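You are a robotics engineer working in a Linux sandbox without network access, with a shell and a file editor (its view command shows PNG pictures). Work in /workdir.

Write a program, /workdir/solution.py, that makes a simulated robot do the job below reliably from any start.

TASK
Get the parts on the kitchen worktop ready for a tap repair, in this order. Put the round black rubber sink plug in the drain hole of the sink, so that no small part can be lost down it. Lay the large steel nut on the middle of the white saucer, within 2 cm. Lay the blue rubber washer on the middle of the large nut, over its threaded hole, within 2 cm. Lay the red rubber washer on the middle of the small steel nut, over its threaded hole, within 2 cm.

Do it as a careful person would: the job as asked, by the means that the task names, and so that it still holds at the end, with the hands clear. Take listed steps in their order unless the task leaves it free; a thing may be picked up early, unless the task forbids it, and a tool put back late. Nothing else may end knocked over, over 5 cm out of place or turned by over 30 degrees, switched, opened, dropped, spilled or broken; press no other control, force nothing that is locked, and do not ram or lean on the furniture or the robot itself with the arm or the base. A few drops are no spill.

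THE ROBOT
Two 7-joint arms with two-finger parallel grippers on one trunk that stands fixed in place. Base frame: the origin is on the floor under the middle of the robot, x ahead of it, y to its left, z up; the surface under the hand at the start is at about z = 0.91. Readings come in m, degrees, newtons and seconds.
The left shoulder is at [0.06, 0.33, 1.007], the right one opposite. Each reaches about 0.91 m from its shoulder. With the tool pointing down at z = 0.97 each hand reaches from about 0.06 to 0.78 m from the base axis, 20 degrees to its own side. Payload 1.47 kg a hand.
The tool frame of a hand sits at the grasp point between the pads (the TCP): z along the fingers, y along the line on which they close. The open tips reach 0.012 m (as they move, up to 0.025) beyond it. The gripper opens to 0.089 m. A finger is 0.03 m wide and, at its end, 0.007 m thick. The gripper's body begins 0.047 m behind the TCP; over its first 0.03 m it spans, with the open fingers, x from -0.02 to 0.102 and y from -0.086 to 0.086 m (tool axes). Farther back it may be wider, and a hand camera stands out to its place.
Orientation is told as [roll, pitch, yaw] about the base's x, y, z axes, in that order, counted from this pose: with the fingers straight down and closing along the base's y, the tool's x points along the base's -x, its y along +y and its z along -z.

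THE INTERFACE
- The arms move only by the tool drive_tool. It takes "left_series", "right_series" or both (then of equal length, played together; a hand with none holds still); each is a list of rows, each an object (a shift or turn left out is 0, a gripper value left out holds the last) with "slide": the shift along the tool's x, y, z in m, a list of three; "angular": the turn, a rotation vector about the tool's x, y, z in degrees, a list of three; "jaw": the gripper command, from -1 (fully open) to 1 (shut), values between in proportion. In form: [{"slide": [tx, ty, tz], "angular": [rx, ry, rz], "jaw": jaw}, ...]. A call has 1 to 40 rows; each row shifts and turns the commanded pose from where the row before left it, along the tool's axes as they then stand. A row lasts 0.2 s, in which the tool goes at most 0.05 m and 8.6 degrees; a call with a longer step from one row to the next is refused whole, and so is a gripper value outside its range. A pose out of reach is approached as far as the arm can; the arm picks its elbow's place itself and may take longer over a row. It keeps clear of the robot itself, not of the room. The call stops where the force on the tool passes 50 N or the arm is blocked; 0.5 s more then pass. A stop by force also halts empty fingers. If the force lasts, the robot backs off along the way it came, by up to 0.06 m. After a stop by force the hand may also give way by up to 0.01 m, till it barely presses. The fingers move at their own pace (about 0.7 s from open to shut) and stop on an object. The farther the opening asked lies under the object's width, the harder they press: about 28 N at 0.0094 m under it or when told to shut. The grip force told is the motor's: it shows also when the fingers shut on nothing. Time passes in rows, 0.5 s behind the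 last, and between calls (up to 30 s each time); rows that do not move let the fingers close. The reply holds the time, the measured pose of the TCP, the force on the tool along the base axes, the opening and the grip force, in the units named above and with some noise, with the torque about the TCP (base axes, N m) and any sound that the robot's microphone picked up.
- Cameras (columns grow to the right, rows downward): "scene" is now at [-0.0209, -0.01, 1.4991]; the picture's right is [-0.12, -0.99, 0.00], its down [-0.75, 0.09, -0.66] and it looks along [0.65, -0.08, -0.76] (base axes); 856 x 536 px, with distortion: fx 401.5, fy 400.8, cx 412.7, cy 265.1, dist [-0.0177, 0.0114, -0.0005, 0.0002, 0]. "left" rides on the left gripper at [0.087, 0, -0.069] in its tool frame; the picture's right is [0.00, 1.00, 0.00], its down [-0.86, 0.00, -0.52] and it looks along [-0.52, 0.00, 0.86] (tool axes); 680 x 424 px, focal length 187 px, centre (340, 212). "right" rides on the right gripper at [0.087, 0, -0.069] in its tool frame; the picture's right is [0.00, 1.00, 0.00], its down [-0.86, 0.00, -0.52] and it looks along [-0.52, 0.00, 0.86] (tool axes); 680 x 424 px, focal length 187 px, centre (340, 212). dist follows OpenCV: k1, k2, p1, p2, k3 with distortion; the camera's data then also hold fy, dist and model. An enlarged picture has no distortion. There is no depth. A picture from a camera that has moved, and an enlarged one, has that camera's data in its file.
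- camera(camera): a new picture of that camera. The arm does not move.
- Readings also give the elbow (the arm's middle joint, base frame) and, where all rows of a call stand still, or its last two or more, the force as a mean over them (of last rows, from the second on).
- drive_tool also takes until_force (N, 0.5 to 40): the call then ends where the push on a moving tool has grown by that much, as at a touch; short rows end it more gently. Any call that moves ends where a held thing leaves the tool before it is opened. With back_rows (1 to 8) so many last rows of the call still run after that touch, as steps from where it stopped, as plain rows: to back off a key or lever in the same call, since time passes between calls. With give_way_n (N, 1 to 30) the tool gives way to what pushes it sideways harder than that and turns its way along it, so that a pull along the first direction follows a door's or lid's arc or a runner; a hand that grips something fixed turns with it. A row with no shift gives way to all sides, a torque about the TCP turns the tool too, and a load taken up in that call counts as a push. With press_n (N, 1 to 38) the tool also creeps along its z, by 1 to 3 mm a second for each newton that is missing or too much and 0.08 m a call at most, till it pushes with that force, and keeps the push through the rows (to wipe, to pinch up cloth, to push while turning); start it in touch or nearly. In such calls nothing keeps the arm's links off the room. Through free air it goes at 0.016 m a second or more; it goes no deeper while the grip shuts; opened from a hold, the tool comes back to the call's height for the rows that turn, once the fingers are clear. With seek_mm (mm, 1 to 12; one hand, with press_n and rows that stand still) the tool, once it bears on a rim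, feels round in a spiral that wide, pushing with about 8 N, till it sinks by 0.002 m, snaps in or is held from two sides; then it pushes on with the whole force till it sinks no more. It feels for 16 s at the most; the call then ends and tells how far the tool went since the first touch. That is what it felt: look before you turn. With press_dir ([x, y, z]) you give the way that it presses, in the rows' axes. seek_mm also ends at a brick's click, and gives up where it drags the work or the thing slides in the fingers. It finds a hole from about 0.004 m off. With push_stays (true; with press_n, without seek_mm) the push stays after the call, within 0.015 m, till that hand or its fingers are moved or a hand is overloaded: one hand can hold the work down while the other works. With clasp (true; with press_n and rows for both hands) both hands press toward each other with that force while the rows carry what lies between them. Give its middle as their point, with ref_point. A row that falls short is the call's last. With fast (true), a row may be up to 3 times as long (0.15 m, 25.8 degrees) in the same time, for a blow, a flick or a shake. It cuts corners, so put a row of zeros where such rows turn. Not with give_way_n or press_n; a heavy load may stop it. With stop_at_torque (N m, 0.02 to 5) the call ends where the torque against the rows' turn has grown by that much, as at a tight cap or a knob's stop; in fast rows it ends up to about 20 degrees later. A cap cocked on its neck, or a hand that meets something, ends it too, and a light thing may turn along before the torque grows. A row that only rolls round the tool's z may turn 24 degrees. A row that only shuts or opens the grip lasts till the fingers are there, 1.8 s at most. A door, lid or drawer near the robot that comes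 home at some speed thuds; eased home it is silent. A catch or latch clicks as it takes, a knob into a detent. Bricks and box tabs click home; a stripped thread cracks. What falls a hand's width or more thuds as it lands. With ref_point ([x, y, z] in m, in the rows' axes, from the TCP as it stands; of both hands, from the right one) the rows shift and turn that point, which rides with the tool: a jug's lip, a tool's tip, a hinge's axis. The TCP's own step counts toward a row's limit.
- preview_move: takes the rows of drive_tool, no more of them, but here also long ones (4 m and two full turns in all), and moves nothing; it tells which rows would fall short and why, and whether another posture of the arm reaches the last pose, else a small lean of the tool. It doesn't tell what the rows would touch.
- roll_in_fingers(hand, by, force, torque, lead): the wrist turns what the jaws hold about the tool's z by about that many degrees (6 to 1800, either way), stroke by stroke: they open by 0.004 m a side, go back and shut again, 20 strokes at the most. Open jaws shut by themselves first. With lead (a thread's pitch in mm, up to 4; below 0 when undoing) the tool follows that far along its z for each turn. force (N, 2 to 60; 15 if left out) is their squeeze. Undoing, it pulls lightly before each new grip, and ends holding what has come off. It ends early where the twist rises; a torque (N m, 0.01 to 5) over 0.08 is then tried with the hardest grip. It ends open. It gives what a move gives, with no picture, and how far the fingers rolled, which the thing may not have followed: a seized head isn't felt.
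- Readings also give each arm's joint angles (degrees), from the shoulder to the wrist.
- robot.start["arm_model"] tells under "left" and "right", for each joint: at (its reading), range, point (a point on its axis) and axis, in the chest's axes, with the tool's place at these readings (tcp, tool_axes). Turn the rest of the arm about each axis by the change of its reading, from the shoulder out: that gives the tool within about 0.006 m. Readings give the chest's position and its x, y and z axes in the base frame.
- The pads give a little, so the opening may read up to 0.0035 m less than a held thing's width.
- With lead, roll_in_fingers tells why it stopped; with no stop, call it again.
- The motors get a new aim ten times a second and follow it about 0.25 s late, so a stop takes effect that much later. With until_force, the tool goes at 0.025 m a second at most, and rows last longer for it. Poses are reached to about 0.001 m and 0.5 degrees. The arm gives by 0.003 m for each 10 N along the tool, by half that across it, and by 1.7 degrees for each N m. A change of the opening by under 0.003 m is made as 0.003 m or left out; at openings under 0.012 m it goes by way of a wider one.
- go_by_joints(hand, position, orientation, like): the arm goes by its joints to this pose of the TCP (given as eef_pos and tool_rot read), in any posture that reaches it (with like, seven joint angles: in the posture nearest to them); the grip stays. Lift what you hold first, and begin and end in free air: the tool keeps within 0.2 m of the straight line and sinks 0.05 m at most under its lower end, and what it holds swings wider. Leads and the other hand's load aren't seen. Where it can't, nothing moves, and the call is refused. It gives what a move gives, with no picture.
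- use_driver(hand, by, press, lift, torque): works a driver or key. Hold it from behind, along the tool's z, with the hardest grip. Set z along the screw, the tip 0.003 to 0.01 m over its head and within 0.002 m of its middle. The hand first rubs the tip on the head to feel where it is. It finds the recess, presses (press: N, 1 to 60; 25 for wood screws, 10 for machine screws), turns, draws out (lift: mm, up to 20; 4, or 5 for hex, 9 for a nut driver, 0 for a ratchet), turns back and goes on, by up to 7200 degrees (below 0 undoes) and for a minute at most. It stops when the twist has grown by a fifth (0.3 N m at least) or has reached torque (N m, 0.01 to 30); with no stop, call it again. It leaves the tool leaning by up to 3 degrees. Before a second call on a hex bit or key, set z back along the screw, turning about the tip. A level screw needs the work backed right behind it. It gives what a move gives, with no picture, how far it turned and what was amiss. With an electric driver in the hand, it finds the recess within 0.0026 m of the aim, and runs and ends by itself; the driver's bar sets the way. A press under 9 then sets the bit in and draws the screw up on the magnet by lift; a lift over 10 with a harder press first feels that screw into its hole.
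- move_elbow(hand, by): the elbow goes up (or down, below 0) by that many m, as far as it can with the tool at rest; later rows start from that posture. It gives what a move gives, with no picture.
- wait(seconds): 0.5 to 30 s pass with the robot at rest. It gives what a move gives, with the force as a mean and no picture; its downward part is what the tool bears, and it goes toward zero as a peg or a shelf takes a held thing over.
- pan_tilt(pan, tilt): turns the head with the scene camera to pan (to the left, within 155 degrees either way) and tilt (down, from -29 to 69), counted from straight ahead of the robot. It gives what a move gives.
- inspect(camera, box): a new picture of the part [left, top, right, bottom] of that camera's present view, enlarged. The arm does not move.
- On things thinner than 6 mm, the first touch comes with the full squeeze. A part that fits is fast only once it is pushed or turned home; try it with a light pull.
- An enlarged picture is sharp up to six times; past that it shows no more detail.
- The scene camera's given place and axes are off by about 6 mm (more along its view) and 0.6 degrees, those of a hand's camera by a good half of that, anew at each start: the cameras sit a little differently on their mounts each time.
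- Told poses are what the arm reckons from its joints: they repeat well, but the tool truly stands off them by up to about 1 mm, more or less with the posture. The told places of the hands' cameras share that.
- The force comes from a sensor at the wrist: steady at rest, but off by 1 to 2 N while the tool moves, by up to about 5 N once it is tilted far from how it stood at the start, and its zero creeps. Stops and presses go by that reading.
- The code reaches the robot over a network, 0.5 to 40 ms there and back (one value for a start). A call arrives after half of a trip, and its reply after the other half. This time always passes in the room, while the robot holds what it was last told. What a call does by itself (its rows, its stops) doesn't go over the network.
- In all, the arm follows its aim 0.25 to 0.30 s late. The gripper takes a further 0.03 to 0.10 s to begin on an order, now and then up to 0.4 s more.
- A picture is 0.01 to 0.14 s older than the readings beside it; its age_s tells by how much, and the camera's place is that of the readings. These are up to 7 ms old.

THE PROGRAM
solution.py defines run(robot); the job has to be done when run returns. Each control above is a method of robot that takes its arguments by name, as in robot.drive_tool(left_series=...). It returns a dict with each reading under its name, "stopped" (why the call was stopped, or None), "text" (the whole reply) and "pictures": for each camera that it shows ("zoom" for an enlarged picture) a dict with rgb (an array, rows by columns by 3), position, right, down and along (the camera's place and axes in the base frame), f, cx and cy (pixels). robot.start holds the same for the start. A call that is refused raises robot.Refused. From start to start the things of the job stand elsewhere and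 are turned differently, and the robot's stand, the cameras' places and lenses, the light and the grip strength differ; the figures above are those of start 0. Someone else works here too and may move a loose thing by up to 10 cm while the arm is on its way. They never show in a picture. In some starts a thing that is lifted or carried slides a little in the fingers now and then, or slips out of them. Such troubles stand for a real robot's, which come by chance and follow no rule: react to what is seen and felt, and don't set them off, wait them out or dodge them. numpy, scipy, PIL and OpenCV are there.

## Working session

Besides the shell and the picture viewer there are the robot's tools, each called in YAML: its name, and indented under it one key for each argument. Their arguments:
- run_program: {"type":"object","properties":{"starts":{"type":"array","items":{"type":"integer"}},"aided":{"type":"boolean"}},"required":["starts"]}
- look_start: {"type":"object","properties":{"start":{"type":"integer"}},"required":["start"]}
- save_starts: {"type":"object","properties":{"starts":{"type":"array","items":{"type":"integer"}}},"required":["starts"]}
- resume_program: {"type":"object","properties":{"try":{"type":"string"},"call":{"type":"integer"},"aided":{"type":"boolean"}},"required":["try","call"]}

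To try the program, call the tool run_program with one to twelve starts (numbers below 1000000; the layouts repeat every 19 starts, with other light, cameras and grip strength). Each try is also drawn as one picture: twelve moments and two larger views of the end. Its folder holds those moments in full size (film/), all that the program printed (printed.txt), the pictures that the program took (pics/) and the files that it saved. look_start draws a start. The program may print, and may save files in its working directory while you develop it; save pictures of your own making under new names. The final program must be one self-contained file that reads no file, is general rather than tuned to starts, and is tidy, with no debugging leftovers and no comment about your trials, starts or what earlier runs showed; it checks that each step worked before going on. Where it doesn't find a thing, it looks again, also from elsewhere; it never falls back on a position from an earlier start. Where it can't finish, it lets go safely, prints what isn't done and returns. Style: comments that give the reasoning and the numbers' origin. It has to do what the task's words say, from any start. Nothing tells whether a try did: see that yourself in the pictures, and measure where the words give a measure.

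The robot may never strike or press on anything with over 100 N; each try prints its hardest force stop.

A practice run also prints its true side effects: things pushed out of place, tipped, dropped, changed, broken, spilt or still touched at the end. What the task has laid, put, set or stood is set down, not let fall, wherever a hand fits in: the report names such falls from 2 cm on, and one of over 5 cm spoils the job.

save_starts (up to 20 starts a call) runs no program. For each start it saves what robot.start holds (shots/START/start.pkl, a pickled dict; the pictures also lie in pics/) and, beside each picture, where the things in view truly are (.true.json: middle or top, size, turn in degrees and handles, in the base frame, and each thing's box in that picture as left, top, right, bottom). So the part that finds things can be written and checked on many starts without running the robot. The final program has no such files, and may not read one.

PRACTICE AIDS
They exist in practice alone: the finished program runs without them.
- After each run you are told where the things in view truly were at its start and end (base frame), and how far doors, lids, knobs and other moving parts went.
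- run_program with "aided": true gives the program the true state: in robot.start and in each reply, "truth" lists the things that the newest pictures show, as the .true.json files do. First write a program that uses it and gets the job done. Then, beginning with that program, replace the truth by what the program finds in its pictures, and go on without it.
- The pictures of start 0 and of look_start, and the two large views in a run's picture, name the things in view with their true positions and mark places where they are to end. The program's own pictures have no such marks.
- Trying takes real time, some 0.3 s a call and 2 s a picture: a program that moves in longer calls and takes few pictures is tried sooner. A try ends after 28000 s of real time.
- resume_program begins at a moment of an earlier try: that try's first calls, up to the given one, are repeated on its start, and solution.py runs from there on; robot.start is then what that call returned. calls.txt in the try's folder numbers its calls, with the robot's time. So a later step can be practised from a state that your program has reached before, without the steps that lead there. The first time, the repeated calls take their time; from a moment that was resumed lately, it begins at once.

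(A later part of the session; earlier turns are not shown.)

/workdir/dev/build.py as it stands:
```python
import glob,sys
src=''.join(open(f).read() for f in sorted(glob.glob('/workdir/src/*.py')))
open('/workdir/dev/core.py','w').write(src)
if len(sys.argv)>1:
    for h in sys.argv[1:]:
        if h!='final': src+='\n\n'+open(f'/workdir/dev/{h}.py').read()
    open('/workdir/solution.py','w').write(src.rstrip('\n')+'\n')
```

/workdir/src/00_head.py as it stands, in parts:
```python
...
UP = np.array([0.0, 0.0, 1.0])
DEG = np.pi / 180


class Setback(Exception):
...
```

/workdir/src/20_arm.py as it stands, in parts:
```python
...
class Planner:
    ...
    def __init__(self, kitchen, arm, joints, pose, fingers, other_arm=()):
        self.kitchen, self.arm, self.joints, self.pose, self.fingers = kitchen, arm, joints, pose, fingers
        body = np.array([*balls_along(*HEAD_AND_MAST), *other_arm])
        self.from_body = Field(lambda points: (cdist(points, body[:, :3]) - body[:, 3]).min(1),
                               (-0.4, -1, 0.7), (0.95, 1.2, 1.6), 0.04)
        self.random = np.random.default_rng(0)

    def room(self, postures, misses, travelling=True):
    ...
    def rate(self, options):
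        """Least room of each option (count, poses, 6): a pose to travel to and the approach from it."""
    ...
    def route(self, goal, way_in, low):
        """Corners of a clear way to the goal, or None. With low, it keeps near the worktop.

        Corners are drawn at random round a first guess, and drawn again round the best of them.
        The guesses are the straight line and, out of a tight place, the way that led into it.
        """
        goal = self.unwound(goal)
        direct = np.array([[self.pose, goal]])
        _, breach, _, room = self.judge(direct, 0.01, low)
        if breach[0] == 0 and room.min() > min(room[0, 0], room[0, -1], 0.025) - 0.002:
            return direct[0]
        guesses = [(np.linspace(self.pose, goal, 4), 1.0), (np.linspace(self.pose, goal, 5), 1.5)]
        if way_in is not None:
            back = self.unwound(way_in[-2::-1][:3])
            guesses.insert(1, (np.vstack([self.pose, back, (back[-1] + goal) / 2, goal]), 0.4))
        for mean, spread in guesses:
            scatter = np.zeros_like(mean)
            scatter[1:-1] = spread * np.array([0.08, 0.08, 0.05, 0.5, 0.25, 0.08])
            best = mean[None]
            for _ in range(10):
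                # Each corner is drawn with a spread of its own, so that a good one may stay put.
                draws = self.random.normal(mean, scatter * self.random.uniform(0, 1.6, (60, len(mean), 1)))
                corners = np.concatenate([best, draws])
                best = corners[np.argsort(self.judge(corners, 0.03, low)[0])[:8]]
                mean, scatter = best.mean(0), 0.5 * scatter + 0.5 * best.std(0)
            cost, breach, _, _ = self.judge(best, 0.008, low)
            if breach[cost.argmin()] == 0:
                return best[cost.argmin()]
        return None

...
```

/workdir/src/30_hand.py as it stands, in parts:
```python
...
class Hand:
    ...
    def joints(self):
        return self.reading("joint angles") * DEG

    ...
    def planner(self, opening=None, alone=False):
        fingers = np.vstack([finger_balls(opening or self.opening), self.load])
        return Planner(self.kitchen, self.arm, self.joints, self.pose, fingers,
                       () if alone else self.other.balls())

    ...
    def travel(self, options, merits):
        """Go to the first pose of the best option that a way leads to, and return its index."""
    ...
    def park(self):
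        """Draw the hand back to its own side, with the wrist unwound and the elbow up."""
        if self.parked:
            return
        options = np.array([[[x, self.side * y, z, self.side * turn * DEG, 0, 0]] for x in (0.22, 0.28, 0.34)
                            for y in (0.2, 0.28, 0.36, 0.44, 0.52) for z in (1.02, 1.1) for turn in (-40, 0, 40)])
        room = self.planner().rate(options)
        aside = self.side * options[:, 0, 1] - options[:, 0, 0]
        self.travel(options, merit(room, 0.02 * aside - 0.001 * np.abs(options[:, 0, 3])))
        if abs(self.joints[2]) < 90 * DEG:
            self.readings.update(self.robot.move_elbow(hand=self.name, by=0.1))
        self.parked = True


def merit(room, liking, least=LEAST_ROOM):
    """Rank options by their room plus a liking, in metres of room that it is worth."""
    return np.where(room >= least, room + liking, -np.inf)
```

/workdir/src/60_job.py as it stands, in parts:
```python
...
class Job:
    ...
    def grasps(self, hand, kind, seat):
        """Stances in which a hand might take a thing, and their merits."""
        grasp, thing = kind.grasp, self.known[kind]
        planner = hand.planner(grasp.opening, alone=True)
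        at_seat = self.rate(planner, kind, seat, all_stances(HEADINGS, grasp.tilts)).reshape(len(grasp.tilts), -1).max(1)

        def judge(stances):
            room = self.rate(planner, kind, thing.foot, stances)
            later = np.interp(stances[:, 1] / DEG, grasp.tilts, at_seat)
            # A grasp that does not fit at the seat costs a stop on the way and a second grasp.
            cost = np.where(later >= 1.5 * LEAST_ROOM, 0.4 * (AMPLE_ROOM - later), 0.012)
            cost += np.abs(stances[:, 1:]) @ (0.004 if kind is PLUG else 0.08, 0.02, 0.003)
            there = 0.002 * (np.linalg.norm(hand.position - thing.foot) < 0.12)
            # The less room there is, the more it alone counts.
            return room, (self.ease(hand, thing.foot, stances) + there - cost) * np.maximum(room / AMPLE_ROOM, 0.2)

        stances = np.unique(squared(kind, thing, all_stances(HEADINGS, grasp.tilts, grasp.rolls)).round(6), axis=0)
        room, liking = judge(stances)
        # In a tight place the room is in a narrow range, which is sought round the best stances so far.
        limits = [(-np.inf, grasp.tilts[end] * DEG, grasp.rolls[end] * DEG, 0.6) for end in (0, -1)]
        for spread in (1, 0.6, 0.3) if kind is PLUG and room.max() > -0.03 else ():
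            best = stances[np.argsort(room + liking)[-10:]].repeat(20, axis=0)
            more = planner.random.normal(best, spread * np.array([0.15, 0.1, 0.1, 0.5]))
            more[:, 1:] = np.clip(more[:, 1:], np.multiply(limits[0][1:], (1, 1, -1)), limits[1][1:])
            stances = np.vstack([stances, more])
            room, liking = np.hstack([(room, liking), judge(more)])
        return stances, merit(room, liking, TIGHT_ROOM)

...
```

```bash
cd /workdir && python3 - <<'EOF'
def sub(f,a,b):
    s=open(f).read(); assert a in s,(f,a); open(f,'w').write(s.replace(a,b))
f='src/20_arm.py'
sub(f,"        self.random = np.random.default_rng(0)\n","")
sub(f,"self.random.","RANDOM.")
sub('src/60_job.py',"planner.random.","RANDOM.")
sub('src/00_head.py',"DEG = np.pi / 180\n","DEG = np.pi / 180\nRANDOM = np.random.default_rng(0)\n")
f='src/30_hand.py'
s=open(f).read()
a=s.index('        options = np.array([[[x, self.side * y'); b=s.index('        if abs(self.joints[2])')
s=s[:a]+'''        options = np.array([[[x, self.side * y, z, turn * DEG, 0, 0]] for x in (0.22, 0.28, 0.34)
                            for y in (0.12, 0.2, 0.28, 0.36, 0.44, 0.52) for z in (1.02, 1.1)
                            for turn in range(-120, 121, 40)])
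        room = self.planner().rate(options)
        aside = self.side * options[:, 0, 1] - options[:, 0, 0]
        self.travel(options, merit(room, 0.02 * aside - 0.002 * np.abs(options[:, 0, 3])))
'''+s[b:]
open(f,'w').write(s)
f='src/60_job.py'
sub(f,"there = 0.002 * (np.linalg.norm(hand.position - thing.foot) < 0.12)","there = 0.004 * (not hand.parked)")
EOF
python3 dev/build.py log aid verb; export OMP_NUM_THREADS=1; (timeout 570 python3 dev/stress.py 19 64 p > /tmp/a.txt 2>&1 & timeout 570 python3 dev/stress.py 56 101 > /tmp/b.txt 2>&1; wait); cat /tmp/a.txt /tmp/b.txt | cut -c1-260 | awk '!/\[\] $/ || /room 0.00/ || /room -/ || / t 1[6-9]/'; wc -l /tmp/a.txt /tmp/b.txt
```

```text
37 18 sink plug [ 0.163 -0.381] t 171 pics 27 cpu 12 room 0.017 [] 
56 18 sink plug [ 0.18  -0.346] t 144 pics 27 cpu 9 room 0.009 [] 
56 18 large nut [-0.058 -0.521] t 192 pics 37 cpu 21 room 0.009 ['Setback: no clear way for the left hand.'] 1
75 18 small nut [ 0.061 -0.774] t 148 pics 37 cpu 13 room 0.009 [] 
87 11 small nut [-0.087 -0.794] t 173 pics 38 cpu 9 room 0.012 [] 
99 4 saucer [-0.018 -0.686] t 142 pics 24 cpu 8 room 0.009 [] 
  45 /tmp/a.txt
  45 /tmp/b.txt
  90 total
```

run_program:
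  starts: [190,191,192,193,194,195,196,197,198,199]
  aided: true

```text
start 190: the program ran to its end; ended at 165 s after 129 calls; force stops 0; side effects: none; picture: runs/014_start190/film.png
truly, at the start (base frame, m): sink plug middle [0.564, -0.01, 0.925], turned -97.0 degrees; sink outlet top [0.525, 0.295, 0.767], turned -90.0 degrees; m sixteen nut middle [0.287, -0.306, 0.916], turned -129.0 degrees; saucer middle [0.538, -0.404, 0.919], turned -86.0 degrees; trap washer middle [0.287, -0.482, 0.911], turned -51.0 degrees; hose washer middle [0.396, -0.56, 0.911], turned -19.0 degrees; m ten nut middle [0.335, -0.345, 0.914], turned -28.0 degrees; key tag middle [0.32, -0.536, 0.911], turned 0.0 degrees; sponge middle [0.582, 0.55, 0.926]; tea towel middle [0.021, 0.565, 1.019], its own corners [[0.029, 0.598, 0.643], [0.017, 0.54, 0.647], [-0.019, 0.55, 1.242], [0.023, 0.599, 1.228]], 4% lying open; kettle middle [0.666, -0.714, 1.03], turned -78.0 degrees; kettle switch middle [0.58, -0.757, 0.948], turned to 0.0 degrees (shut 0.0, open 14.0); kettle base middle [0.66, -0.685, 0.921], turned -78.0 degrees; washing-up liquid bottle middle [0.715, 0.55, 1.04], turned -48.0 degrees; kettle cord middle [0.747, -0.316, 0.945]
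truly, at the end (base frame, m): sink plug middle [0.525, 0.295, 0.78], turned -73.0 degrees; sink outlet top [0.525, 0.295, 0.767], turned -90.0 degrees; m sixteen nut middle [0.539, -0.403, 0.921], turned -150.0 degrees; saucer middle [0.538, -0.404, 0.919], turned -86.0 degrees; trap washer middle [0.539, -0.403, 0.929], turned -39.0 degrees; hose washer middle [0.336, -0.346, 0.919], turned 18.0 degrees; m ten nut middle [0.335, -0.345, 0.914], turned -28.0 degrees; key tag middle [0.32, -0.536, 0.911], turned 0.0 degrees; sponge middle [0.582, 0.55, 0.926]; tea towel middle [0.021, 0.565, 1.019], its own corners [[0.029, 0.598, 0.643], [0.017, 0.54, 0.647], [-0.019, 0.55, 1.242], [0.023, 0.599, 1.228]], 4% lying open; dishwasher eco key middle [0.248, -0.2, 0.835], slid to -0.0 (shut 0.0, open 0.003); washing-up liquid bottle middle [0.715, 0.55, 1.04], turned -48.0 degrees; dishwasher power key middle [0.248, -0.157, 0.835], slid to -0.0 (shut 0.0, open 0.003); cutlery drawer middle [0.448, -0.79, 0.797], slid to 0.0 (shut 0.0, open 0.42); kettle switch middle [0.58, -0.757, 0.948], turned to 0.0 degrees (shut 0.0, open 14.0)
truly, parts that move: kettle switch turns from 0 (shut) to 14 (open) degrees: 0 at the start, 0 to 0 on the way, 0 at the end; tap lever turns from 0 (shut) to 28 (open) degrees: -0 at the start, -0 to -0 on the way, -0 at the end; cutlery drawer slides from 0 (shut) to 420 (open) mm: 0 at the start, 0 to 0 on the way, 0 at the end; dishwasher door turns from 0 (shut) to 89 (open) degrees: 0 at the start, 0 to 0 on the way, 0 at the end; dishwasher quick key slides from 0 (shut) to 3 (open) mm: -0 at the start, -0 to -0 on the way, -0 at the end; dishwasher eco key slides from 0 (shut) to 3 (open) mm: -0 at the start, -0 to -0 on the way,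 -0 at the end; portion drawer slides from 0 (shut) to 420 (open) mm: 0 at the start, 0 to 0 on the way, 0 at the end; dishwasher power key slides from 0 (shut) to 3 (open) mm: -0 at the start, -0 to -0 on the way, -0 at the end
The sink plug is on the drain, 0.000 m from its middle.
The large nut is on the saucer, 0.001 m from its middle.
The blue washer is on the large nut, 0.000 m from its middle.
Setback: the fingers missed the red washer.
Setback: it slipped out of the fingers.
The red washer is on the small nut, 0.001 m from its middle.
cpu 12 wall 277

start 191: the program ran to its end; ended at 154 s after 128 calls; force stops 0; side effects: none; picture: runs/014_start191/film.png
truly, at the start (base frame, m): sink plug middle [0.602, -0.128, 0.925], turned 114.0 degrees; sink outlet top [0.525, 0.345, 0.767], turned -90.0 degrees; m sixteen nut middle [0.262, -0.445, 0.916], turned -7.0 degrees; saucer middle [0.413, -0.299, 0.919], turned 168.0 degrees; trap washer middle [0.287, -0.216, 0.911], turned 119.0 degrees; hose washer middle [0.469, -0.575, 0.911], turned 154.0 degrees; m ten nut middle [0.537, -0.444, 0.914], turned 151.0 degrees; key tag middle [0.32, -0.519, 0.911], turned 0.0 degrees; kettle lid middle [0.661, -0.639, 1.136], turned to -0.0 degrees (shut 0.0, open 82.0); sponge middle [0.582, 0.6, 0.926]; kettle middle [0.666, -0.664, 1.03], turned -78.0 degrees; kettle switch middle [0.58, -0.707, 0.948], turned to 0.0 degrees (shut 0.0, open 14.0); tea towel middle [0.021, 0.615, 1.019], its own corners [[0.029, 0.648, 0.643], [0.017, 0.59, 0.647], [-0.019, 0.6, 1.242], [0.023, 0.649, 1.228]], 4% lying open; dish cloth middle [0.608, 0.105, 0.997], its own corners [[0.633, 0.07, 0.944], [0.598, 0.156, 0.957], [0.579, 0.151, 0.958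], [0.611, 0.064, 0.945]], 20% lying open; kettle base middle [0.66, -0.635, 0.921], turned -78.0 degrees; washing-up liquid bottle middle [0.715, 0.6, 1.04], turned -48.0 degrees
truly, at the end (base frame, m): sink plug middle [0.525, 0.346, 0.78], turned 135.0 degrees; sink outlet top [0.525, 0.345, 0.767], turned -90.0 degrees; m sixteen nut middle [0.414, -0.299, 0.921], turned -18.0 degrees; saucer middle [0.413, -0.299, 0.919], turned 168.0 degrees; trap washer middle [0.415, -0.299, 0.929], turned 111.0 degrees; hose washer middle [0.538, -0.444, 0.919], turned -175.0 degrees; m ten nut middle [0.537, -0.444, 0.914], turned 151.0 degrees; key tag middle [0.32, -0.519, 0.911], turned 0.0 degrees; tea towel middle [0.021, 0.615, 1.019], its own corners [[0.029, 0.648, 0.643], [0.017, 0.59, 0.647], [-0.019, 0.6, 1.242], [0.023, 0.649, 1.228]], 4% lying open; dishwasher start key middle [0.248, -0.315, 0.815], slid to -0.0 (shut 0.0, open 0.003); sponge middle [0.582, 0.6, 0.926]; dishwasher rinse key middle [0.248, -0.226, 0.835], slid to -0.0 (shut 0.0, open 0.003); cutlery drawer middle [0.448, -0.74, 0.797], slid to 0.0 (shut 0.0, open 0.42); kettle switch middle [0.58, -0.707, 0.948], turned to 0.0 degrees (shut 0.0, open 14.0); washing-up liquid bottle middle [0.715, 0.6, 1.04], turned -48.0 degrees
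truly, parts that move: kettle lid turns from 0 (shut) to 82 (open) degrees: -0 at the start, -0 to -0 on the way, -0 at the end; kettle switch turns from 0 (shut) to 14 (open) degrees: 0 at the start, 0 to 0 on the way, 0 at the end; dishwasher start key slides from 0 (shut) to 3 (open) mm: -0 at the start, -0 to -0 on the way, -0 at the end; cutlery drawer slides from 0 (shut) to 420 (open) mm: 0 at the start, 0 to 0 on the way, 0 at the end; tap lever turns from 0 (shut) to 28 (open) degrees: -0 at the start, -0 to -0 on the way, -0 at the end; soap pump slides from 0 (shut) to 13 (open) mm: -0 at the start, -0 to -0 on the way, -0 at the end; portion drawer slides from 0 (shut) to 420 (open) mm: 0 at the start, 0 to 0 on the way, 0 at the end; dishwasher door turns from 0 (shut) to 89 (open) degrees: 0 at the start, 0 to 0 on the way, 0 at the end
The sink plug is on the drain, 0.001 m from its middle.
The large nut is on the saucer, 0.001 m from its middle.
The blue washer is on the large nut, 0.001 m from its middle.
The red washer is on the small nut, 0.001 m from its middle.
cpu 10 wall 248

start 192: the program ran to its end; ended at 144 s after 105 calls; force stops 0; side effects: none; picture: runs/014_start192/film.png
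truly, at the start (base frame, m): sink plug middle [0.714, 0.096, 0.925], turned -53.0 degrees; sink outlet top [0.525, 0.345, 0.767], turned -90.0 degrees; m sixteen nut middle [0.373, -0.243, 0.916], turned 148.0 degrees; saucer middle [0.47, -0.392, 0.919], turned 152.0 degrees; trap washer middle [0.351, -0.359, 0.911], turned -56.0 degrees; hose washer middle [0.264, -0.225, 0.911], turned -105.0 degrees; m ten nut middle [0.441, -0.261, 0.914], turned 135.0 degrees; sponge middle [0.582, 0.6, 0.926]; bottle cap middle [0.715, 0.6, 1.165], turned -48.0 degrees; washing-up liquid bottle middle [0.715, 0.6, 1.04], turned -48.0 degrees; key tag middle [0.357, -0.41, 0.911], turned 0.0 degrees; soap pump middle [0.791, 0.555, 1.125], slid to -0.0 (shut 0.0, open 0.013); dishwasher start key middle [0.248, -0.315, 0.815], slid to -0.0 (shut 0.0, open 0.003); hand soap bottle middle [0.798, 0.574, 1.001], turned -20.0 degrees; tap lever middle [0.623, 0.026, 1.064], turned to -0.0 degrees (shut 0.0, open 28.0); dish cloth middle [0.608, 0.105, 0.997], its own corners [[0.633, 0.07, 0.944], [0.598, 0.156, 0.957], [0.579, 0.151, 0.958], [0.611, 0.064, 0.945]], 20% lying open
truly, at the end (base frame, m): sink plug middle [0.524, 0.345, 0.78], turned -3.0 degrees; sink outlet top [0.525, 0.345, 0.767], turned -90.0 degrees; m sixteen nut middle [0.47, -0.391, 0.921], turned 144.0 degrees; saucer middle [0.47, -0.392, 0.919], turned 152.0 degrees; trap washer middle [0.47, -0.39, 0.929], turned -104.0 degrees; hose washer middle [0.441, -0.262, 0.919], turned -107.0 degrees; m ten nut middle [0.441, -0.261, 0.914], turned 135.0 degrees; key tag middle [0.357, -0.41, 0.911], turned 0.0 degrees; dishwasher start key middle [0.248, -0.315, 0.815], slid to -0.0 (shut 0.0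, open 0.003); sponge middle [0.582, 0.6, 0.926]; cutlery drawer middle [0.448, -0.74, 0.797], slid to 0.0 (shut 0.0, open 0.42); kettle switch middle [0.58, -0.707, 0.948], turned to 0.0 degrees (shut 0.0, open 14.0); washing-up liquid bottle middle [0.715, 0.6, 1.04], turned -48.0 degrees
truly, parts that move: soap pump slides from 0 (shut) to 13 (open) mm: -0 at the start, -0 to -0 on the way, -0 at the end; dishwasher start key slides from 0 (shut) to 3 (open) mm: -0 at the start, -0 to -0 on the way, -0 at the end; tap lever turns from 0 (shut) to 28 (open) degrees: -0 at the start, -0 to -0 on the way, -0 at the end; cutlery drawer slides from 0 (shut) to 420 (open) mm: 0 at the start, 0 to 0 on the way, 0 at the end; kettle switch turns from 0 (shut) to 14 (open) degrees: 0 at the start, 0 to 0 on the way, 0 at the end; kettle lid turns from 0 (shut) to 82 (open) degrees: -0 at the start, -0 to -0 on the way, -0 at the end; dishwasher door turns from 0 (shut) to 89 (open) degrees: 0 at the start, 0 to 0 on the way, 0 at the end
The sink plug is on the drain, 0.001 m from its middle.
The large nut is on the saucer, 0.001 m from its middle.
The blue washer is on the large nut, 0.001 m from its middle.
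The red washer is on the small nut, 0.001 m from its middle.
cpu 10 wall 224

start 193: the program ran to its end; ended at 148 s after 106 calls; force stops 0; side effects: none; picture: runs/014_start193/film.png
truly, at the start (base frame, m): sink plug middle [0.52, 0.051, 0.925], turned -70.0 degrees; sink outlet top [0.525, 0.345, 0.767], turned -90.0 degrees; m sixteen nut middle [0.383, -0.463, 0.916], turned -160.0 degrees; saucer middle [0.53, -0.358, 0.919], turned -29.0 degrees; trap washer middle [0.294, -0.384, 0.911], turned -60.0 degrees; hose washer middle [0.364, -0.522, 0.911], turned 147.0 degrees; m ten nut middle [0.452, -0.61, 0.914], turned 119.0 degrees; tap lever middle [0.623, 0.026, 1.064], turned to -0.0 degrees (shut 0.0, open 28.0); key tag middle [0.32, -0.558, 0.911], turned 0.0 degrees; dish cloth middle [0.608, 0.105, 0.997], its own corners [[0.633, 0.07, 0.944], [0.598, 0.156, 0.957], [0.579, 0.151, 0.958], [0.611, 0.064, 0.945]], 20% lying open; kettle lid middle [0.661, -0.639, 1.136], turned to -0.0 degrees (shut 0.0, open 82.0); kettle middle [0.666, -0.664, 1.03], turned -78.0 degrees; kettle switch middle [0.58, -0.707, 0.948], turned to 0.0 degrees (shut 0.0, open 14.0); kettle base middle [0.66, -0.635, 0.921], turned -78.0 degrees; dishwasher start key middle [0.248, -0.315, 0.815], slid to -0.0 (shut 0.0, open 0.003); kettle cord middle [0.747, -0.266, 0.945]
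truly, at the end (base frame, m): sink plug middle [0.526, 0.347, 0.78], turned -13.0 degrees; sink outlet top [0.525, 0.345, 0.767], turned -90.0 degrees; m sixteen nut middle [0.53, -0.358, 0.921], turned -156.0 degrees; saucer middle [0.53, -0.358, 0.919], turned -29.0 degrees; trap washer middle [0.53, -0.359, 0.929], turned -69.0 degrees; hose washer middle [0.452, -0.61, 0.919], turned 120.0 degrees; m ten nut middle [0.452, -0.61, 0.914], turned 119.0 degrees; key tag middle [0.32, -0.558, 0.911], turned 0.0 degrees; dishwasher start key middle [0.248, -0.315, 0.815], slid to -0.0 (shut 0.0, open 0.003); sponge middle [0.582, 0.6, 0.926]; cutlery drawer middle [0.448, -0.74, 0.797], slid to 0.0 (shut 0.0, open 0.42); kettle switch middle [0.58, -0.707, 0.948], turned to 0.0 degrees (shut 0.0, open 14.0); washing-up liquid bottle middle [0.715, 0.6, 1.04], turned -48.0 degrees
truly, parts that move: tap lever turns from 0 (shut) to 28 (open) degrees: -0 at the start, -0 to -0 on the way, -0 at the end; kettle lid turns from 0 (shut) to 82 (open) degrees: -0 at the start, -0 to -0 on the way, -0 at the end; kettle switch turns from 0 (shut) to 14 (open) degrees: 0 at the start, 0 to 0 on the way, 0 at the end; dishwasher start key slides from 0 (shut) to 3 (open) mm: -0 at the start, -0 to -0 on the way, -0 at the end; cutlery drawer slides from 0 (shut) to 420 (open) mm: 0 at the start, 0 to 0 on the way, 0 at the end; portion drawer slides from 0 (shut) to 420 (open) mm: 0 at the start, 0 to 0 on the way, 0 at the end
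The sink plug is on the drain, 0.002 m from its middle.
The large nut is on the saucer, 0.000 m from its middle.
The blue washer is on the large nut, 0.001 m from its middle.
The red washer is on the small nut, 0.000 m from its middle.
cpu 10 wall 241

start 194: the program ran to its end; ended at 164 s after 115 calls; force stops 0; side effects: none; picture: runs/014_start194/film.png
truly, at the start (base frame, m): sink plug middle [0.707, 0.254, 0.925], turned 180.0 degrees; sink outlet top [0.525, 0.645, 0.767], turned -90.0 degrees; m sixteen nut middle [0.262, -0.026, 0.916], turned -92.0 degrees; saucer middle [0.524, -0.112, 0.919], turned 166.0 degrees; trap washer middle [0.526, 0.099, 0.911], turned -140.0 degrees; hose washer middle [0.26, 0.023, 0.911], turned 147.0 degrees; m ten nut middle [0.287, -0.171, 0.914], turned -23.0 degrees; tap lever middle [0.623, 0.326, 1.064], turned to -0.0 degrees (shut 0.0, open 28.0); dish cloth middle [0.608, 0.405, 0.997], its own corners [[0.633, 0.37, 0.944], [0.598, 0.456, 0.957], [0.579, 0.451, 0.958], [0.611, 0.364, 0.945]], 20% lying open; key tag middle [0.32, -0.197, 0.911], turned 0.0 degrees; kettle lid middle [0.661, -0.339, 1.136], turned to -0.0 degrees (shut 0.0, open 82.0); dishwasher start key middle [0.248, -0.015, 0.815], slid to -0.0 (shut 0.0, open 0.003); kettle middle [0.666, -0.364, 1.03], turned -78.0 degrees; kettle switch middle [0.58, -0.407, 0.948], turned to 0.0 degrees (shut 0.0, open 14.0)
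truly, at the end (base frame, m): sink plug middle [0.525, 0.646, 0.78], turned 180.0 degrees; sink outlet top [0.525, 0.645, 0.767], turned -90.0 degrees; m sixteen nut middle [0.524, -0.112, 0.921], turned -78.0 degrees; saucer middle [0.524, -0.112, 0.919], turned 166.0 degrees; trap washer middle [0.523, -0.112, 0.929], turned -151.0 degrees; hose washer middle [0.286, -0.171, 0.919], turned 131.0 degrees; m ten nut middle [0.287, -0.171, 0.914], turned -23.0 degrees; cutlery drawer middle [0.448, -0.44, 0.797], slid to 0.0 (shut 0.0, open 0.42); key tag middle [0.32, -0.197, 0.911], turned 0.0 degrees; kettle switch middle [0.58, -0.407, 0.948], turned to 0.0 degrees (shut 0.0, open 14.0); dish cloth middle [0.608, 0.405, 0.997], its own corners [[0.633, 0.37, 0.944], [0.598, 0.456, 0.957], [0.579, 0.451, 0.958], [0.611, 0.364, 0.945]], 20% lying open; portion drawer middle [0.443, -0.44, 0.673], slid to 0.0 (shut 0.0, open 0.42); tea towel middle [0.021, 0.915, 1.019], its own corners [[0.029, 0.948, 0.643], [0.017, 0.89, 0.647], [-0.019, 0.9, 1.242], [0.023, 0.949, 1.228]], 4% lying open; tap lever middle [0.623, 0.326, 1.064], turned to -0.0 degrees (shut 0.0, open 28.0)
truly, parts that move: tap lever turns from 0 (shut) to 28 (open) degrees: -0 at the start, -0 to -0 on the way, -0 at the end; kettle lid turns from 0 (shut) to 82 (open) degrees: -0 at the start, -0 to -0 on the way, -0 at the end; dishwasher start key slides from 0 (shut) to 3 (open) mm: -0 at the start, -0 to -0 on the way, -0 at the end; kettle switch turns from 0 (shut) to 14 (open) degrees: 0 at the start, 0 to 0 on the way, 0 at the end; cutlery drawer slides from 0 (shut) to 420 (open) mm: 0 at the start, 0 to 0 on the way, 0 at the end; portion drawer slides from 0 (shut) to 420 (open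) mm: 0 at the start, 0 to 0 on the way, 0 at the end; dishwasher power key slides from 0 (shut) to 3 (open) mm: -0 at the start, -0 to -0 on the way, -0 at the end; dishwasher eco key slides from 0 (shut) to 3 (open) mm: -0 at the start, -0 to -0 on the way, -0 at the end
The sink plug is on the drain, 0.001 m from its middle.
The large nut is on the saucer, 0.000 m from its middle.
Setback: it slipped out of the fingers.
The blue washer is on the large nut, 0.001 m from its middle.
The red washer is on the small nut, 0.001 m from its middle.
cpu 13 wall 261

start 195: the program ran to its end; ended at 149 s after 107 calls; force stops 0; side effects: none; picture: runs/014_start195/film.png
truly, at the start (base frame, m): sink plug middle [0.693, -0.082, 0.925], turned -66.0 degrees; sink outlet top [0.525, 0.345, 0.767], turned -90.0 degrees; m sixteen nut middle [0.298, -0.31, 0.916], turned 167.0 degrees; saucer middle [0.558, -0.339, 0.919], turned -119.0 degrees; trap washer middle [0.283, -0.432, 0.911], turned -11.0 degrees; hose washer middle [0.316, -0.501, 0.911], turned 100.0 degrees; m ten nut middle [0.412, -0.37, 0.914], turned -21.0 degrees; key tag middle [0.32, -0.447, 0.911], turned 0.0 degrees; dishwasher start key middle [0.248, -0.315, 0.815], slid to -0.0 (shut 0.0, open 0.003); sponge middle [0.582, 0.6, 0.926]; tea towel middle [0.021, 0.615, 1.019], its own corners [[0.029, 0.648, 0.643], [0.017, 0.59, 0.647], [-0.019, 0.6, 1.242], [0.023, 0.649, 1.228]], 4% lying open; dish cloth middle [0.608, 0.105, 0.997], its own corners [[0.633, 0.07, 0.944], [0.598, 0.156, 0.957], [0.579, 0.151, 0.958], [0.611, 0.064, 0.945]], 20% lying open; kettle lid middle [0.661, -0.639, 1.136], turned to -0.0 degrees (shut 0.0, open 82.0); washing-up liquid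 bottle middle [0.715, 0.6, 1.04], turned -48.0 degrees
truly, at the end (base frame, m): sink plug middle [0.525, 0.344, 0.78], turned -3.0 degrees; sink outlet top [0.525, 0.345, 0.767], turned -90.0 degrees; m sixteen nut middle [0.558, -0.339, 0.921], turned 156.0 degrees; saucer middle [0.558, -0.339, 0.919], turned -119.0 degrees; trap washer middle [0.559, -0.339, 0.929], turned -3.0 degrees; hose washer middle [0.412, -0.371, 0.919], turned 101.0 degrees; m ten nut middle [0.412, -0.37, 0.914], turned -21.0 degrees; key tag middle [0.32, -0.447, 0.911], turned 0.0 degrees; tea towel middle [0.021, 0.615, 1.019], its own corners [[0.029, 0.648, 0.643], [0.017, 0.59, 0.647], [-0.019, 0.6, 1.242], [0.023, 0.649, 1.228]], 4% lying open; dishwasher start key middle [0.248, -0.315, 0.815], slid to -0.0 (shut 0.0, open 0.003); sponge middle [0.582, 0.6, 0.926]; dishwasher rinse key middle [0.248, -0.226, 0.835], slid to -0.0 (shut 0.0, open 0.003); dishwasher quick key middle [0.248, -0.188, 0.835], slid to -0.0 (shut 0.0, open 0.003); cutlery drawer middle [0.448, -0.74, 0.797], slid to 0.0 (shut 0.0, open 0.42); kettle switch middle [0.58, -0.707, 0.948], turned to 0.0 degrees (shut 0.0, open 14.0); dishwasher eco key middle [0.248, -0.15, 0.835], slid to -0.0 (shut 0.0, open 0.003)
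truly, parts that move: dishwasher start key slides from 0 (shut) to 3 (open) mm: -0 at the start, -0 to -0 on the way, -0 at the end; kettle lid turns from 0 (shut) to 82 (open) degrees: -0 at the start, -0 to -0 on the way, -0 at the end; kettle switch turns from 0 (shut) to 14 (open) degrees: 0 at the start, 0 to 0 on the way, 0 at the end; cutlery drawer slides from 0 (shut) to 420 (open) mm: 0 at the start, 0 to 0 on the way, 0 at the end; tap lever turns from 0 (shut) to 28 (open) degrees: -0 at the start, -0 to -0 on the way, -0 at the end; soap pump slides from 0 (shut) to 13 (open) mm: -0 at the start, -0 to -0 on the way, -0 at the end; dishwasher door turns from 0 (shut) to 89 (open) degrees: 0 at the start, 0 to 0 on the way, 0 at the end; portion drawer slides from 0 (shut) to 420 (open) mm: 0 at the start, 0 to 0 on the way, 0 at the end
The sink plug is on the drain, 0.001 m from its middle.
The large nut is on the saucer, 0.000 m from its middle.
The blue washer is on the large nut, 0.001 m from its middle.
The red washer is on the small nut, 0.001 m from its middle.
cpu 10 wall 234

start 196: the program ran to its end; ended at 124 s after 78 calls; force stops 0; side effects: sink plug was dropped, not set down; sink plug was let fall 14 cm into its place; picture: runs/014_start196/film.png
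truly, at the start (base frame, m): sink plug middle [0.562, 0.084, 0.925], turned -64.0 degrees; sink outlet top [0.525, 0.345, 0.767], turned -90.0 degrees; m sixteen nut middle [0.453, -0.371, 0.916], turned -59.0 degrees; saucer middle [0.547, -0.244, 0.919], turned -69.0 degrees; trap washer middle [0.307, -0.213, 0.911], turned -79.0 degrees; hose washer middle [0.434, -0.281, 0.911], turned 34.0 degrees; m ten nut middle [0.322, -0.381, 0.914], turned -119.0 degrees; bottle cap middle [0.715, 0.6, 1.165], turned -48.0 degrees; key tag middle [0.354, -0.41, 0.911], turned 0.0 degrees; sponge middle [0.582, 0.6, 0.926]; washing-up liquid bottle middle [0.715, 0.6, 1.04], turned -48.0 degrees; dishwasher start key middle [0.248, -0.315, 0.815], slid to -0.0 (shut 0.0, open 0.003); soap pump middle [0.791, 0.555, 1.125], slid to -0.0 (shut 0.0, open 0.013); hand soap bottle middle [0.798, 0.574, 1.001], turned -20.0 degrees
truly, at the end (base frame, m): sink plug middle [0.419, 0.356, 0.78], turned -12.0 degrees; sink outlet top [0.525, 0.345, 0.767], turned -90.0 degrees; m sixteen nut middle [0.453, -0.371, 0.916], turned -59.0 degrees; saucer middle [0.547, -0.244, 0.919], turned -69.0 degrees; trap washer middle [0.307, -0.213, 0.911], turned -79.0 degrees; hose washer middle [0.434, -0.281, 0.911], turned 34.0 degrees; m ten nut middle [0.322, -0.381, 0.914], turned -119.0 degrees; key tag middle [0.354, -0.41, 0.911], turned 0.0 degrees; tea towel middle [0.021, 0.615, 1.019], its own corners [[0.029, 0.648, 0.643], [0.017, 0.59, 0.647], [-0.019, 0.6, 1.242], [0.023, 0.649, 1.228]], 4% lying open; dishwasher start key middle [0.248, -0.315, 0.815], slid to -0.0 (shut 0.0, open 0.003); sponge middle [0.582, 0.6, 0.926]; cutlery drawer middle [0.448, -0.74,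 0.797], slid to 0.0 (shut 0.0, open 0.42); kettle switch middle [0.58, -0.707, 0.948], turned to 0.0 degrees (shut 0.0, open 14.0); washing-up liquid bottle middle [0.715, 0.6, 1.04], turned -48.0 degrees
truly, parts that move: dishwasher start key slides from 0 (shut) to 3 (open) mm: -0 at the start, -0 to -0 on the way, -0 at the end; soap pump slides from 0 (shut) to 13 (open) mm: -0 at the start, -0 to -0 on the way, -0 at the end; cutlery drawer slides from 0 (shut) to 420 (open) mm: 0 at the start, 0 to 0 on the way, 0 at the end; kettle switch turns from 0 (shut) to 14 (open) degrees: 0 at the start, 0 to 0 on the way, 0 at the end; tap lever turns from 0 (shut) to 28 (open) degrees: -0 at the start, -0 to -0 on the way, -0 at the end
Setback: the left hand was stopped in row 2 (left hand): the force on the tool changed by as much as was asked; the commanded pose now lies on the row's line, as far along as the tool got.
Setback: it slipped out of the fingers.
Setback: the fingers missed the sink plug.
Setback: the fingers missed the sink plug.
Setback: the fingers missed the sink plug.
Setback: the fingers missed the sink plug.
Setback: the fingers missed the sink plug.
Not done: the sink plug is not on the drain.
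Not done: the large nut is not on the saucer.
Not done: the blue washer is not on the large nut.
Not done: the red washer is not on the small nut.
cpu 13 wall 190

start 197: the program ran to its end; ended at 152 s after 108 calls; force stops 0; side effects: none; picture: runs/014_start197/film.png
truly, at the start (base frame, m): sink plug middle [0.73, -0.151, 0.925], turned -170.0 degrees; sink outlet top [0.575, 0.295, 0.767], turned -90.0 degrees; m sixteen nut middle [0.49, -0.422, 0.916], turned 166.0 degrees; saucer middle [0.517, -0.317, 0.919], turned -166.0 degrees; trap washer middle [0.316, -0.274, 0.911], turned -55.0 degrees; hose washer middle [0.437, -0.469, 0.911], turned -67.0 degrees; m ten nut middle [0.302, -0.471, 0.914], turned -31.0 degrees; dishwasher rinse key middle [0.298, -0.276, 0.835], slid to -0.0 (shut 0.0, open 0.003); dishwasher start key middle [0.298, -0.365, 0.815], slid to -0.0 (shut 0.0, open 0.003); dishwasher quick key middle [0.298, -0.238, 0.835], slid to -0.0 (shut 0.0, open 0.003); dishwasher eco key middle [0.298, -0.2, 0.835], slid to -0.0 (shut 0.0, open 0.003); tea towel middle [0.071, 0.565, 1.019], its own corners [[0.079, 0.598, 0.643], [0.067, 0.54, 0.647], [0.031, 0.55, 1.242], [0.073, 0.599, 1.228]], 4% lying open; key tag middle [0.37, -0.637, 0.911], turned 0.0 degrees; sponge middle [0.632, 0.55, 0.926]; bottle cap middle [0.765, 0.55, 1.165], turned -48.0 degrees
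truly, at the end (base frame, m): sink plug middle [0.575, 0.295, 0.78], turned 157.0 degrees; sink outlet top [0.575, 0.295, 0.767], turned -90.0 degrees; m sixteen nut middle [0.593, -0.348, 0.921], turned 150.0 degrees; saucer middle [0.593, -0.348, 0.919], turned -165.0 degrees; trap washer middle [0.593, -0.348, 0.929], turned -64.0 degrees; hose washer middle [0.302, -0.471, 0.919], turned -75.0 degrees; m ten nut middle [0.302, -0.471, 0.914], turned -31.0 degrees; key tag middle [0.37, -0.637, 0.911], turned 0.0 degrees; dishwasher start key middle [0.298, -0.365, 0.815], slid to -0.0 (shut 0.0, open 0.003); tea towel middle [0.071, 0.565, 1.019], its own corners [[0.079, 0.598, 0.643], [0.067, 0.54, 0.647], [0.031, 0.55, 1.242], [0.073, 0.599, 1.228]], 4% lying open; dishwasher quick key middle [0.298, -0.238, 0.835], slid to -0.0 (shut 0.0, open 0.003); dishwasher eco key middle [0.298, -0.2, 0.835], slid to -0.0 (shut 0.0, open 0.003); sponge middle [0.632, 0.55, 0.926]; dishwasher power key middle [0.298, -0.157, 0.835], slid to -0.0 (shut 0.0, open 0.003); cutlery drawer middle [0.498, -0.79, 0.797], slid to 0.0 (shut 0.0, open 0.42)
truly, parts that move: dishwasher rinse key slides from 0 (shut) to 3 (open) mm: -0 at the start, -0 to -0 on the way, -0 at the end; dishwasher start key slides from 0 (shut) to 3 (open) mm: -0 at the start, -0 to -0 on the way, -0 at the end; dishwasher quick key slides from 0 (shut) to 3 (open) mm: -0 at the start, -0 to -0 on the way, -0 at the end; dishwasher eco key slides from 0 (shut) to 3 (open) mm: -0 at the start, -0 to -0 on the way, -0 at the end; cutlery drawer slides from 0 (shut) to 420 (open) mm: 0 at the start, 0 to 0 on the way, 0 at the end; tap lever turns from 0 (shut) to 28 (open) degrees: -0 at the start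, -0 to -0 on the way, -0 at the end; dishwasher power key slides from 0 (shut) to 3 (open) mm: -0 at the start, -0 to -0 on the way, -0 at the end; kettle switch turns from 0 (shut) to 14 (open) degrees: 0 at the start, 0 to 0 on the way, 0 at the end
The sink plug is on the drain, 0.000 m from its middle.
The large nut is on the saucer, 0.000 m from its middle.
The blue washer is on the large nut, 0.000 m from its middle.
The red washer is on the small nut, 0.000 m from its middle.
cpu 10 wall 232

start 198: the program ran to its end; ended at 165 s after 138 calls; force stops 0; side effects: none; picture: runs/014_start198/film.png
truly, at the start (base frame, m): sink plug middle [0.733, 0.071, 0.925], turned 35.0 degrees; sink outlet top [0.525, 0.345, 0.767], turned -90.0 degrees; m sixteen nut middle [0.26, -0.281, 0.916], turned 24.0 degrees; saucer middle [0.532, -0.236, 0.919], turned -137.0 degrees; trap washer middle [0.369, -0.392, 0.911], turned 124.0 degrees; hose washer middle [0.285, -0.577, 0.911], turned 95.0 degrees; m ten nut middle [0.347, -0.339, 0.914], turned 57.0 degrees; key tag middle [0.32, -0.46, 0.911], turned 0.0 degrees; sponge middle [0.582, 0.6, 0.926]; washing-up liquid bottle middle [0.715, 0.6, 1.04], turned -48.0 degrees; soap pump middle [0.791, 0.555, 1.125], slid to -0.0 (shut 0.0, open 0.013); dishwasher start key middle [0.248, -0.315, 0.815], slid to -0.0 (shut 0.0, open 0.003); kettle lid middle [0.661, -0.639, 1.136], turned to -0.0 degrees (shut 0.0, open 82.0); hand soap bottle middle [0.798, 0.574, 1.001], turned -20.0 degrees; dish cloth middle [0.608, 0.105, 0.997], its own corners [[0.633, 0.07, 0.944], [0.598, 0.156, 0.957], [0.579, 0.151, 0.958], [0.611, 0.064, 0.945]], 20% lying open
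truly, at the end (base frame, m): sink plug middle [0.525, 0.345, 0.78], turned 82.0 degrees; sink outlet top [0.525, 0.345, 0.767], turned -90.0 degrees; m sixteen nut middle [0.533, -0.235, 0.921], turned 36.0 degrees; saucer middle [0.532, -0.236, 0.919], turned -137.0 degrees; trap washer middle [0.532, -0.236, 0.929], turned 129.0 degrees; hose washer middle [0.348, -0.339, 0.919], turned 129.0 degrees; m ten nut middle [0.347, -0.339, 0.914], turned 57.0 degrees; key tag middle [0.32, -0.46, 0.911], turned 0.0 degrees; dishwasher start key middle [0.248, -0.315, 0.815], slid to -0.0 (shut 0.0, open 0.003); sponge middle [0.582, 0.6, 0.926]; dishwasher rinse key middle [0.248, -0.226, 0.835], slid to -0.0 (shut 0.0, open 0.003); cutlery drawer middle [0.448, -0.74, 0.797], slid to 0.0 (shut 0.0, open 0.42); kettle switch middle [0.58, -0.707, 0.948], turned to 0.0 degrees (shut 0.0, open 14.0); washing-up liquid bottle middle [0.715, 0.6, 1.04], turned -48.0 degrees
truly, parts that move: soap pump slides from 0 (shut) to 13 (open) mm: -0 at the start, -0 to -0 on the way, -0 at the end; dishwasher start key slides from 0 (shut) to 3 (open) mm: -0 at the start, -0 to -0 on the way, -0 at the end; kettle lid turns from 0 (shut) to 82 (open) degrees: -0 at the start, -0 to -0 on the way, -0 at the end; cutlery drawer slides from 0 (shut) to 420 (open) mm: 0 at the start, 0 to 0 on the way, 0 at the end; kettle switch turns from 0 (shut) to 14 (open) degrees: 0 at the start, 0 to 0 on the way, 0 at the end; tap lever turns from 0 (shut) to 28 (open) degrees: -0 at the start, -0 to -0 on the way, -0 at the end; dishwasher door turns from 0 (shut) to 89 (open) degrees: 0 at the start, 0 to 0 on the way, 0 at the end; dishwasher quick key slides from 0 (shut) to 3 (open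) mm: -0 at the start, -0 to -0 on the way, -0 at the end
The sink plug is on the drain, 0.000 m from its middle.
The large nut is on the saucer, 0.000 m from its middle.
The blue washer is on the large nut, 0.000 m from its middle.
Setback: it slipped out of the fingers.
The red washer is on the small nut, 0.001 m from its middle.
cpu 11 wall 263

start 199: the program ran to its end; ended at 157 s after 127 calls; force stops 0; side effects: none; picture: runs/014_start199/film.png
truly, at the start (base frame, m): sink plug middle [0.559, -0.168, 0.925], turned -106.0 degrees; sink outlet top [0.525, 0.295, 0.767], turned -90.0 degrees; m sixteen nut middle [0.255, -0.561, 0.916], turned -64.0 degrees; saucer middle [0.305, -0.3, 0.919], turned -179.0 degrees; trap washer middle [0.273, -0.387, 0.911], turned -84.0 degrees; hose washer middle [0.294, -0.674, 0.911], turned -159.0 degrees; m ten nut middle [0.471, -0.625, 0.914], turned -111.0 degrees; key tag middle [0.32, -0.576, 0.911], turned 0.0 degrees; tap lever middle [0.623, -0.024, 1.064], turned to -0.0 degrees (shut 0.0, open 28.0); dish cloth middle [0.608, 0.055, 0.997], its own corners [[0.633, 0.02, 0.944], [0.598, 0.106, 0.957], [0.579, 0.101, 0.958], [0.611, 0.014, 0.945]], 20% lying open; kettle lid middle [0.661, -0.689, 1.136], turned to -0.0 degrees (shut 0.0, open 82.0); kettle switch middle [0.58, -0.757, 0.948], turned to 0.0 degrees (shut 0.0, open 14.0); dishwasher start key middle [0.248, -0.365, 0.815], slid to -0.0 (shut 0.0, open 0.003); kettle middle [0.666, -0.714, 1.03], turned -78.0 degrees; kettle base middle [0.66, -0.685, 0.921], turned -78.0 degrees; cutlery drawer middle [0.448, -0.79, 0.797], slid to 0.0 (shut 0.0, open 0.42)
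truly, at the end (base frame, m): sink plug middle [0.525, 0.295, 0.78], turned -103.0 degrees; sink outlet top [0.525, 0.295, 0.767], turned -90.0 degrees; m sixteen nut middle [0.306, -0.301, 0.921], turned -53.0 degrees; saucer middle [0.305, -0.3, 0.919], turned -179.0 degrees; trap washer middle [0.306, -0.301, 0.929], turned -130.0 degrees; hose washer middle [0.47, -0.625, 0.919], turned -172.0 degrees; m ten nut middle [0.471, -0.625, 0.914], turned -111.0 degrees; key tag middle [0.32, -0.576, 0.911], turned 0.0 degrees; dishwasher start key middle [0.248, -0.365, 0.815], slid to -0.0 (shut 0.0, open 0.003); sponge middle [0.582, 0.55, 0.926]; dishwasher rinse key middle [0.248, -0.276, 0.835], slid to -0.0 (shut 0.0, open 0.003); dishwasher quick key middle [0.248, -0.238, 0.835], slid to -0.0 (shut 0.0, open 0.003); washing-up liquid bottle middle [0.715, 0.55, 1.04], turned -48.0 degrees; cutlery drawer middle [0.448, -0.79, 0.797], slid to 0.0 (shut 0.0, open 0.42); kettle switch middle [0.58, -0.757, 0.948], turned to 0.0 degrees (shut 0.0, open 14.0)
truly, parts that move: tap lever turns from 0 (shut) to 28 (open) degrees: -0 at the start, -0 to -0 on the way, -0 at the end; kettle lid turns from 0 (shut) to 82 (open) degrees: -0 at the start, -0 to -0 on the way, -0 at the end; kettle switch turns from 0 (shut) to 14 (open) degrees: 0 at the start, 0 to 0 on the way, 0 at the end; dishwasher start key slides from 0 (shut) to 3 (open) mm: -0 at the start, -0 to -0 on the way, -0 at the end; cutlery drawer slides from 0 (shut) to 420 (open) mm: 0 at the start, 0 to 0 on the way, 0 at the end; dishwasher eco key slides from 0 (shut) to 3 (open) mm: -0 at the start, -0 to -0 on the way, -0 at the end; dishwasher power key slides from 0 (shut) to 3 (open) mm: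 -0 at the start, -0 to -0 on the way, -0 at the end; portion drawer slides from 0 (shut) to 420 (open) mm: 0 at the start, 0 to 0 on the way, 0 at the end
The sink plug is on the drain, 0.000 m from its middle.
The large nut is on the saucer, 0.001 m from its middle.
The blue washer is on the large nut, 0.000 m from its middle.
The red washer is on the small nut, 0.001 m from its middle.
cpu 12 wall 266
```

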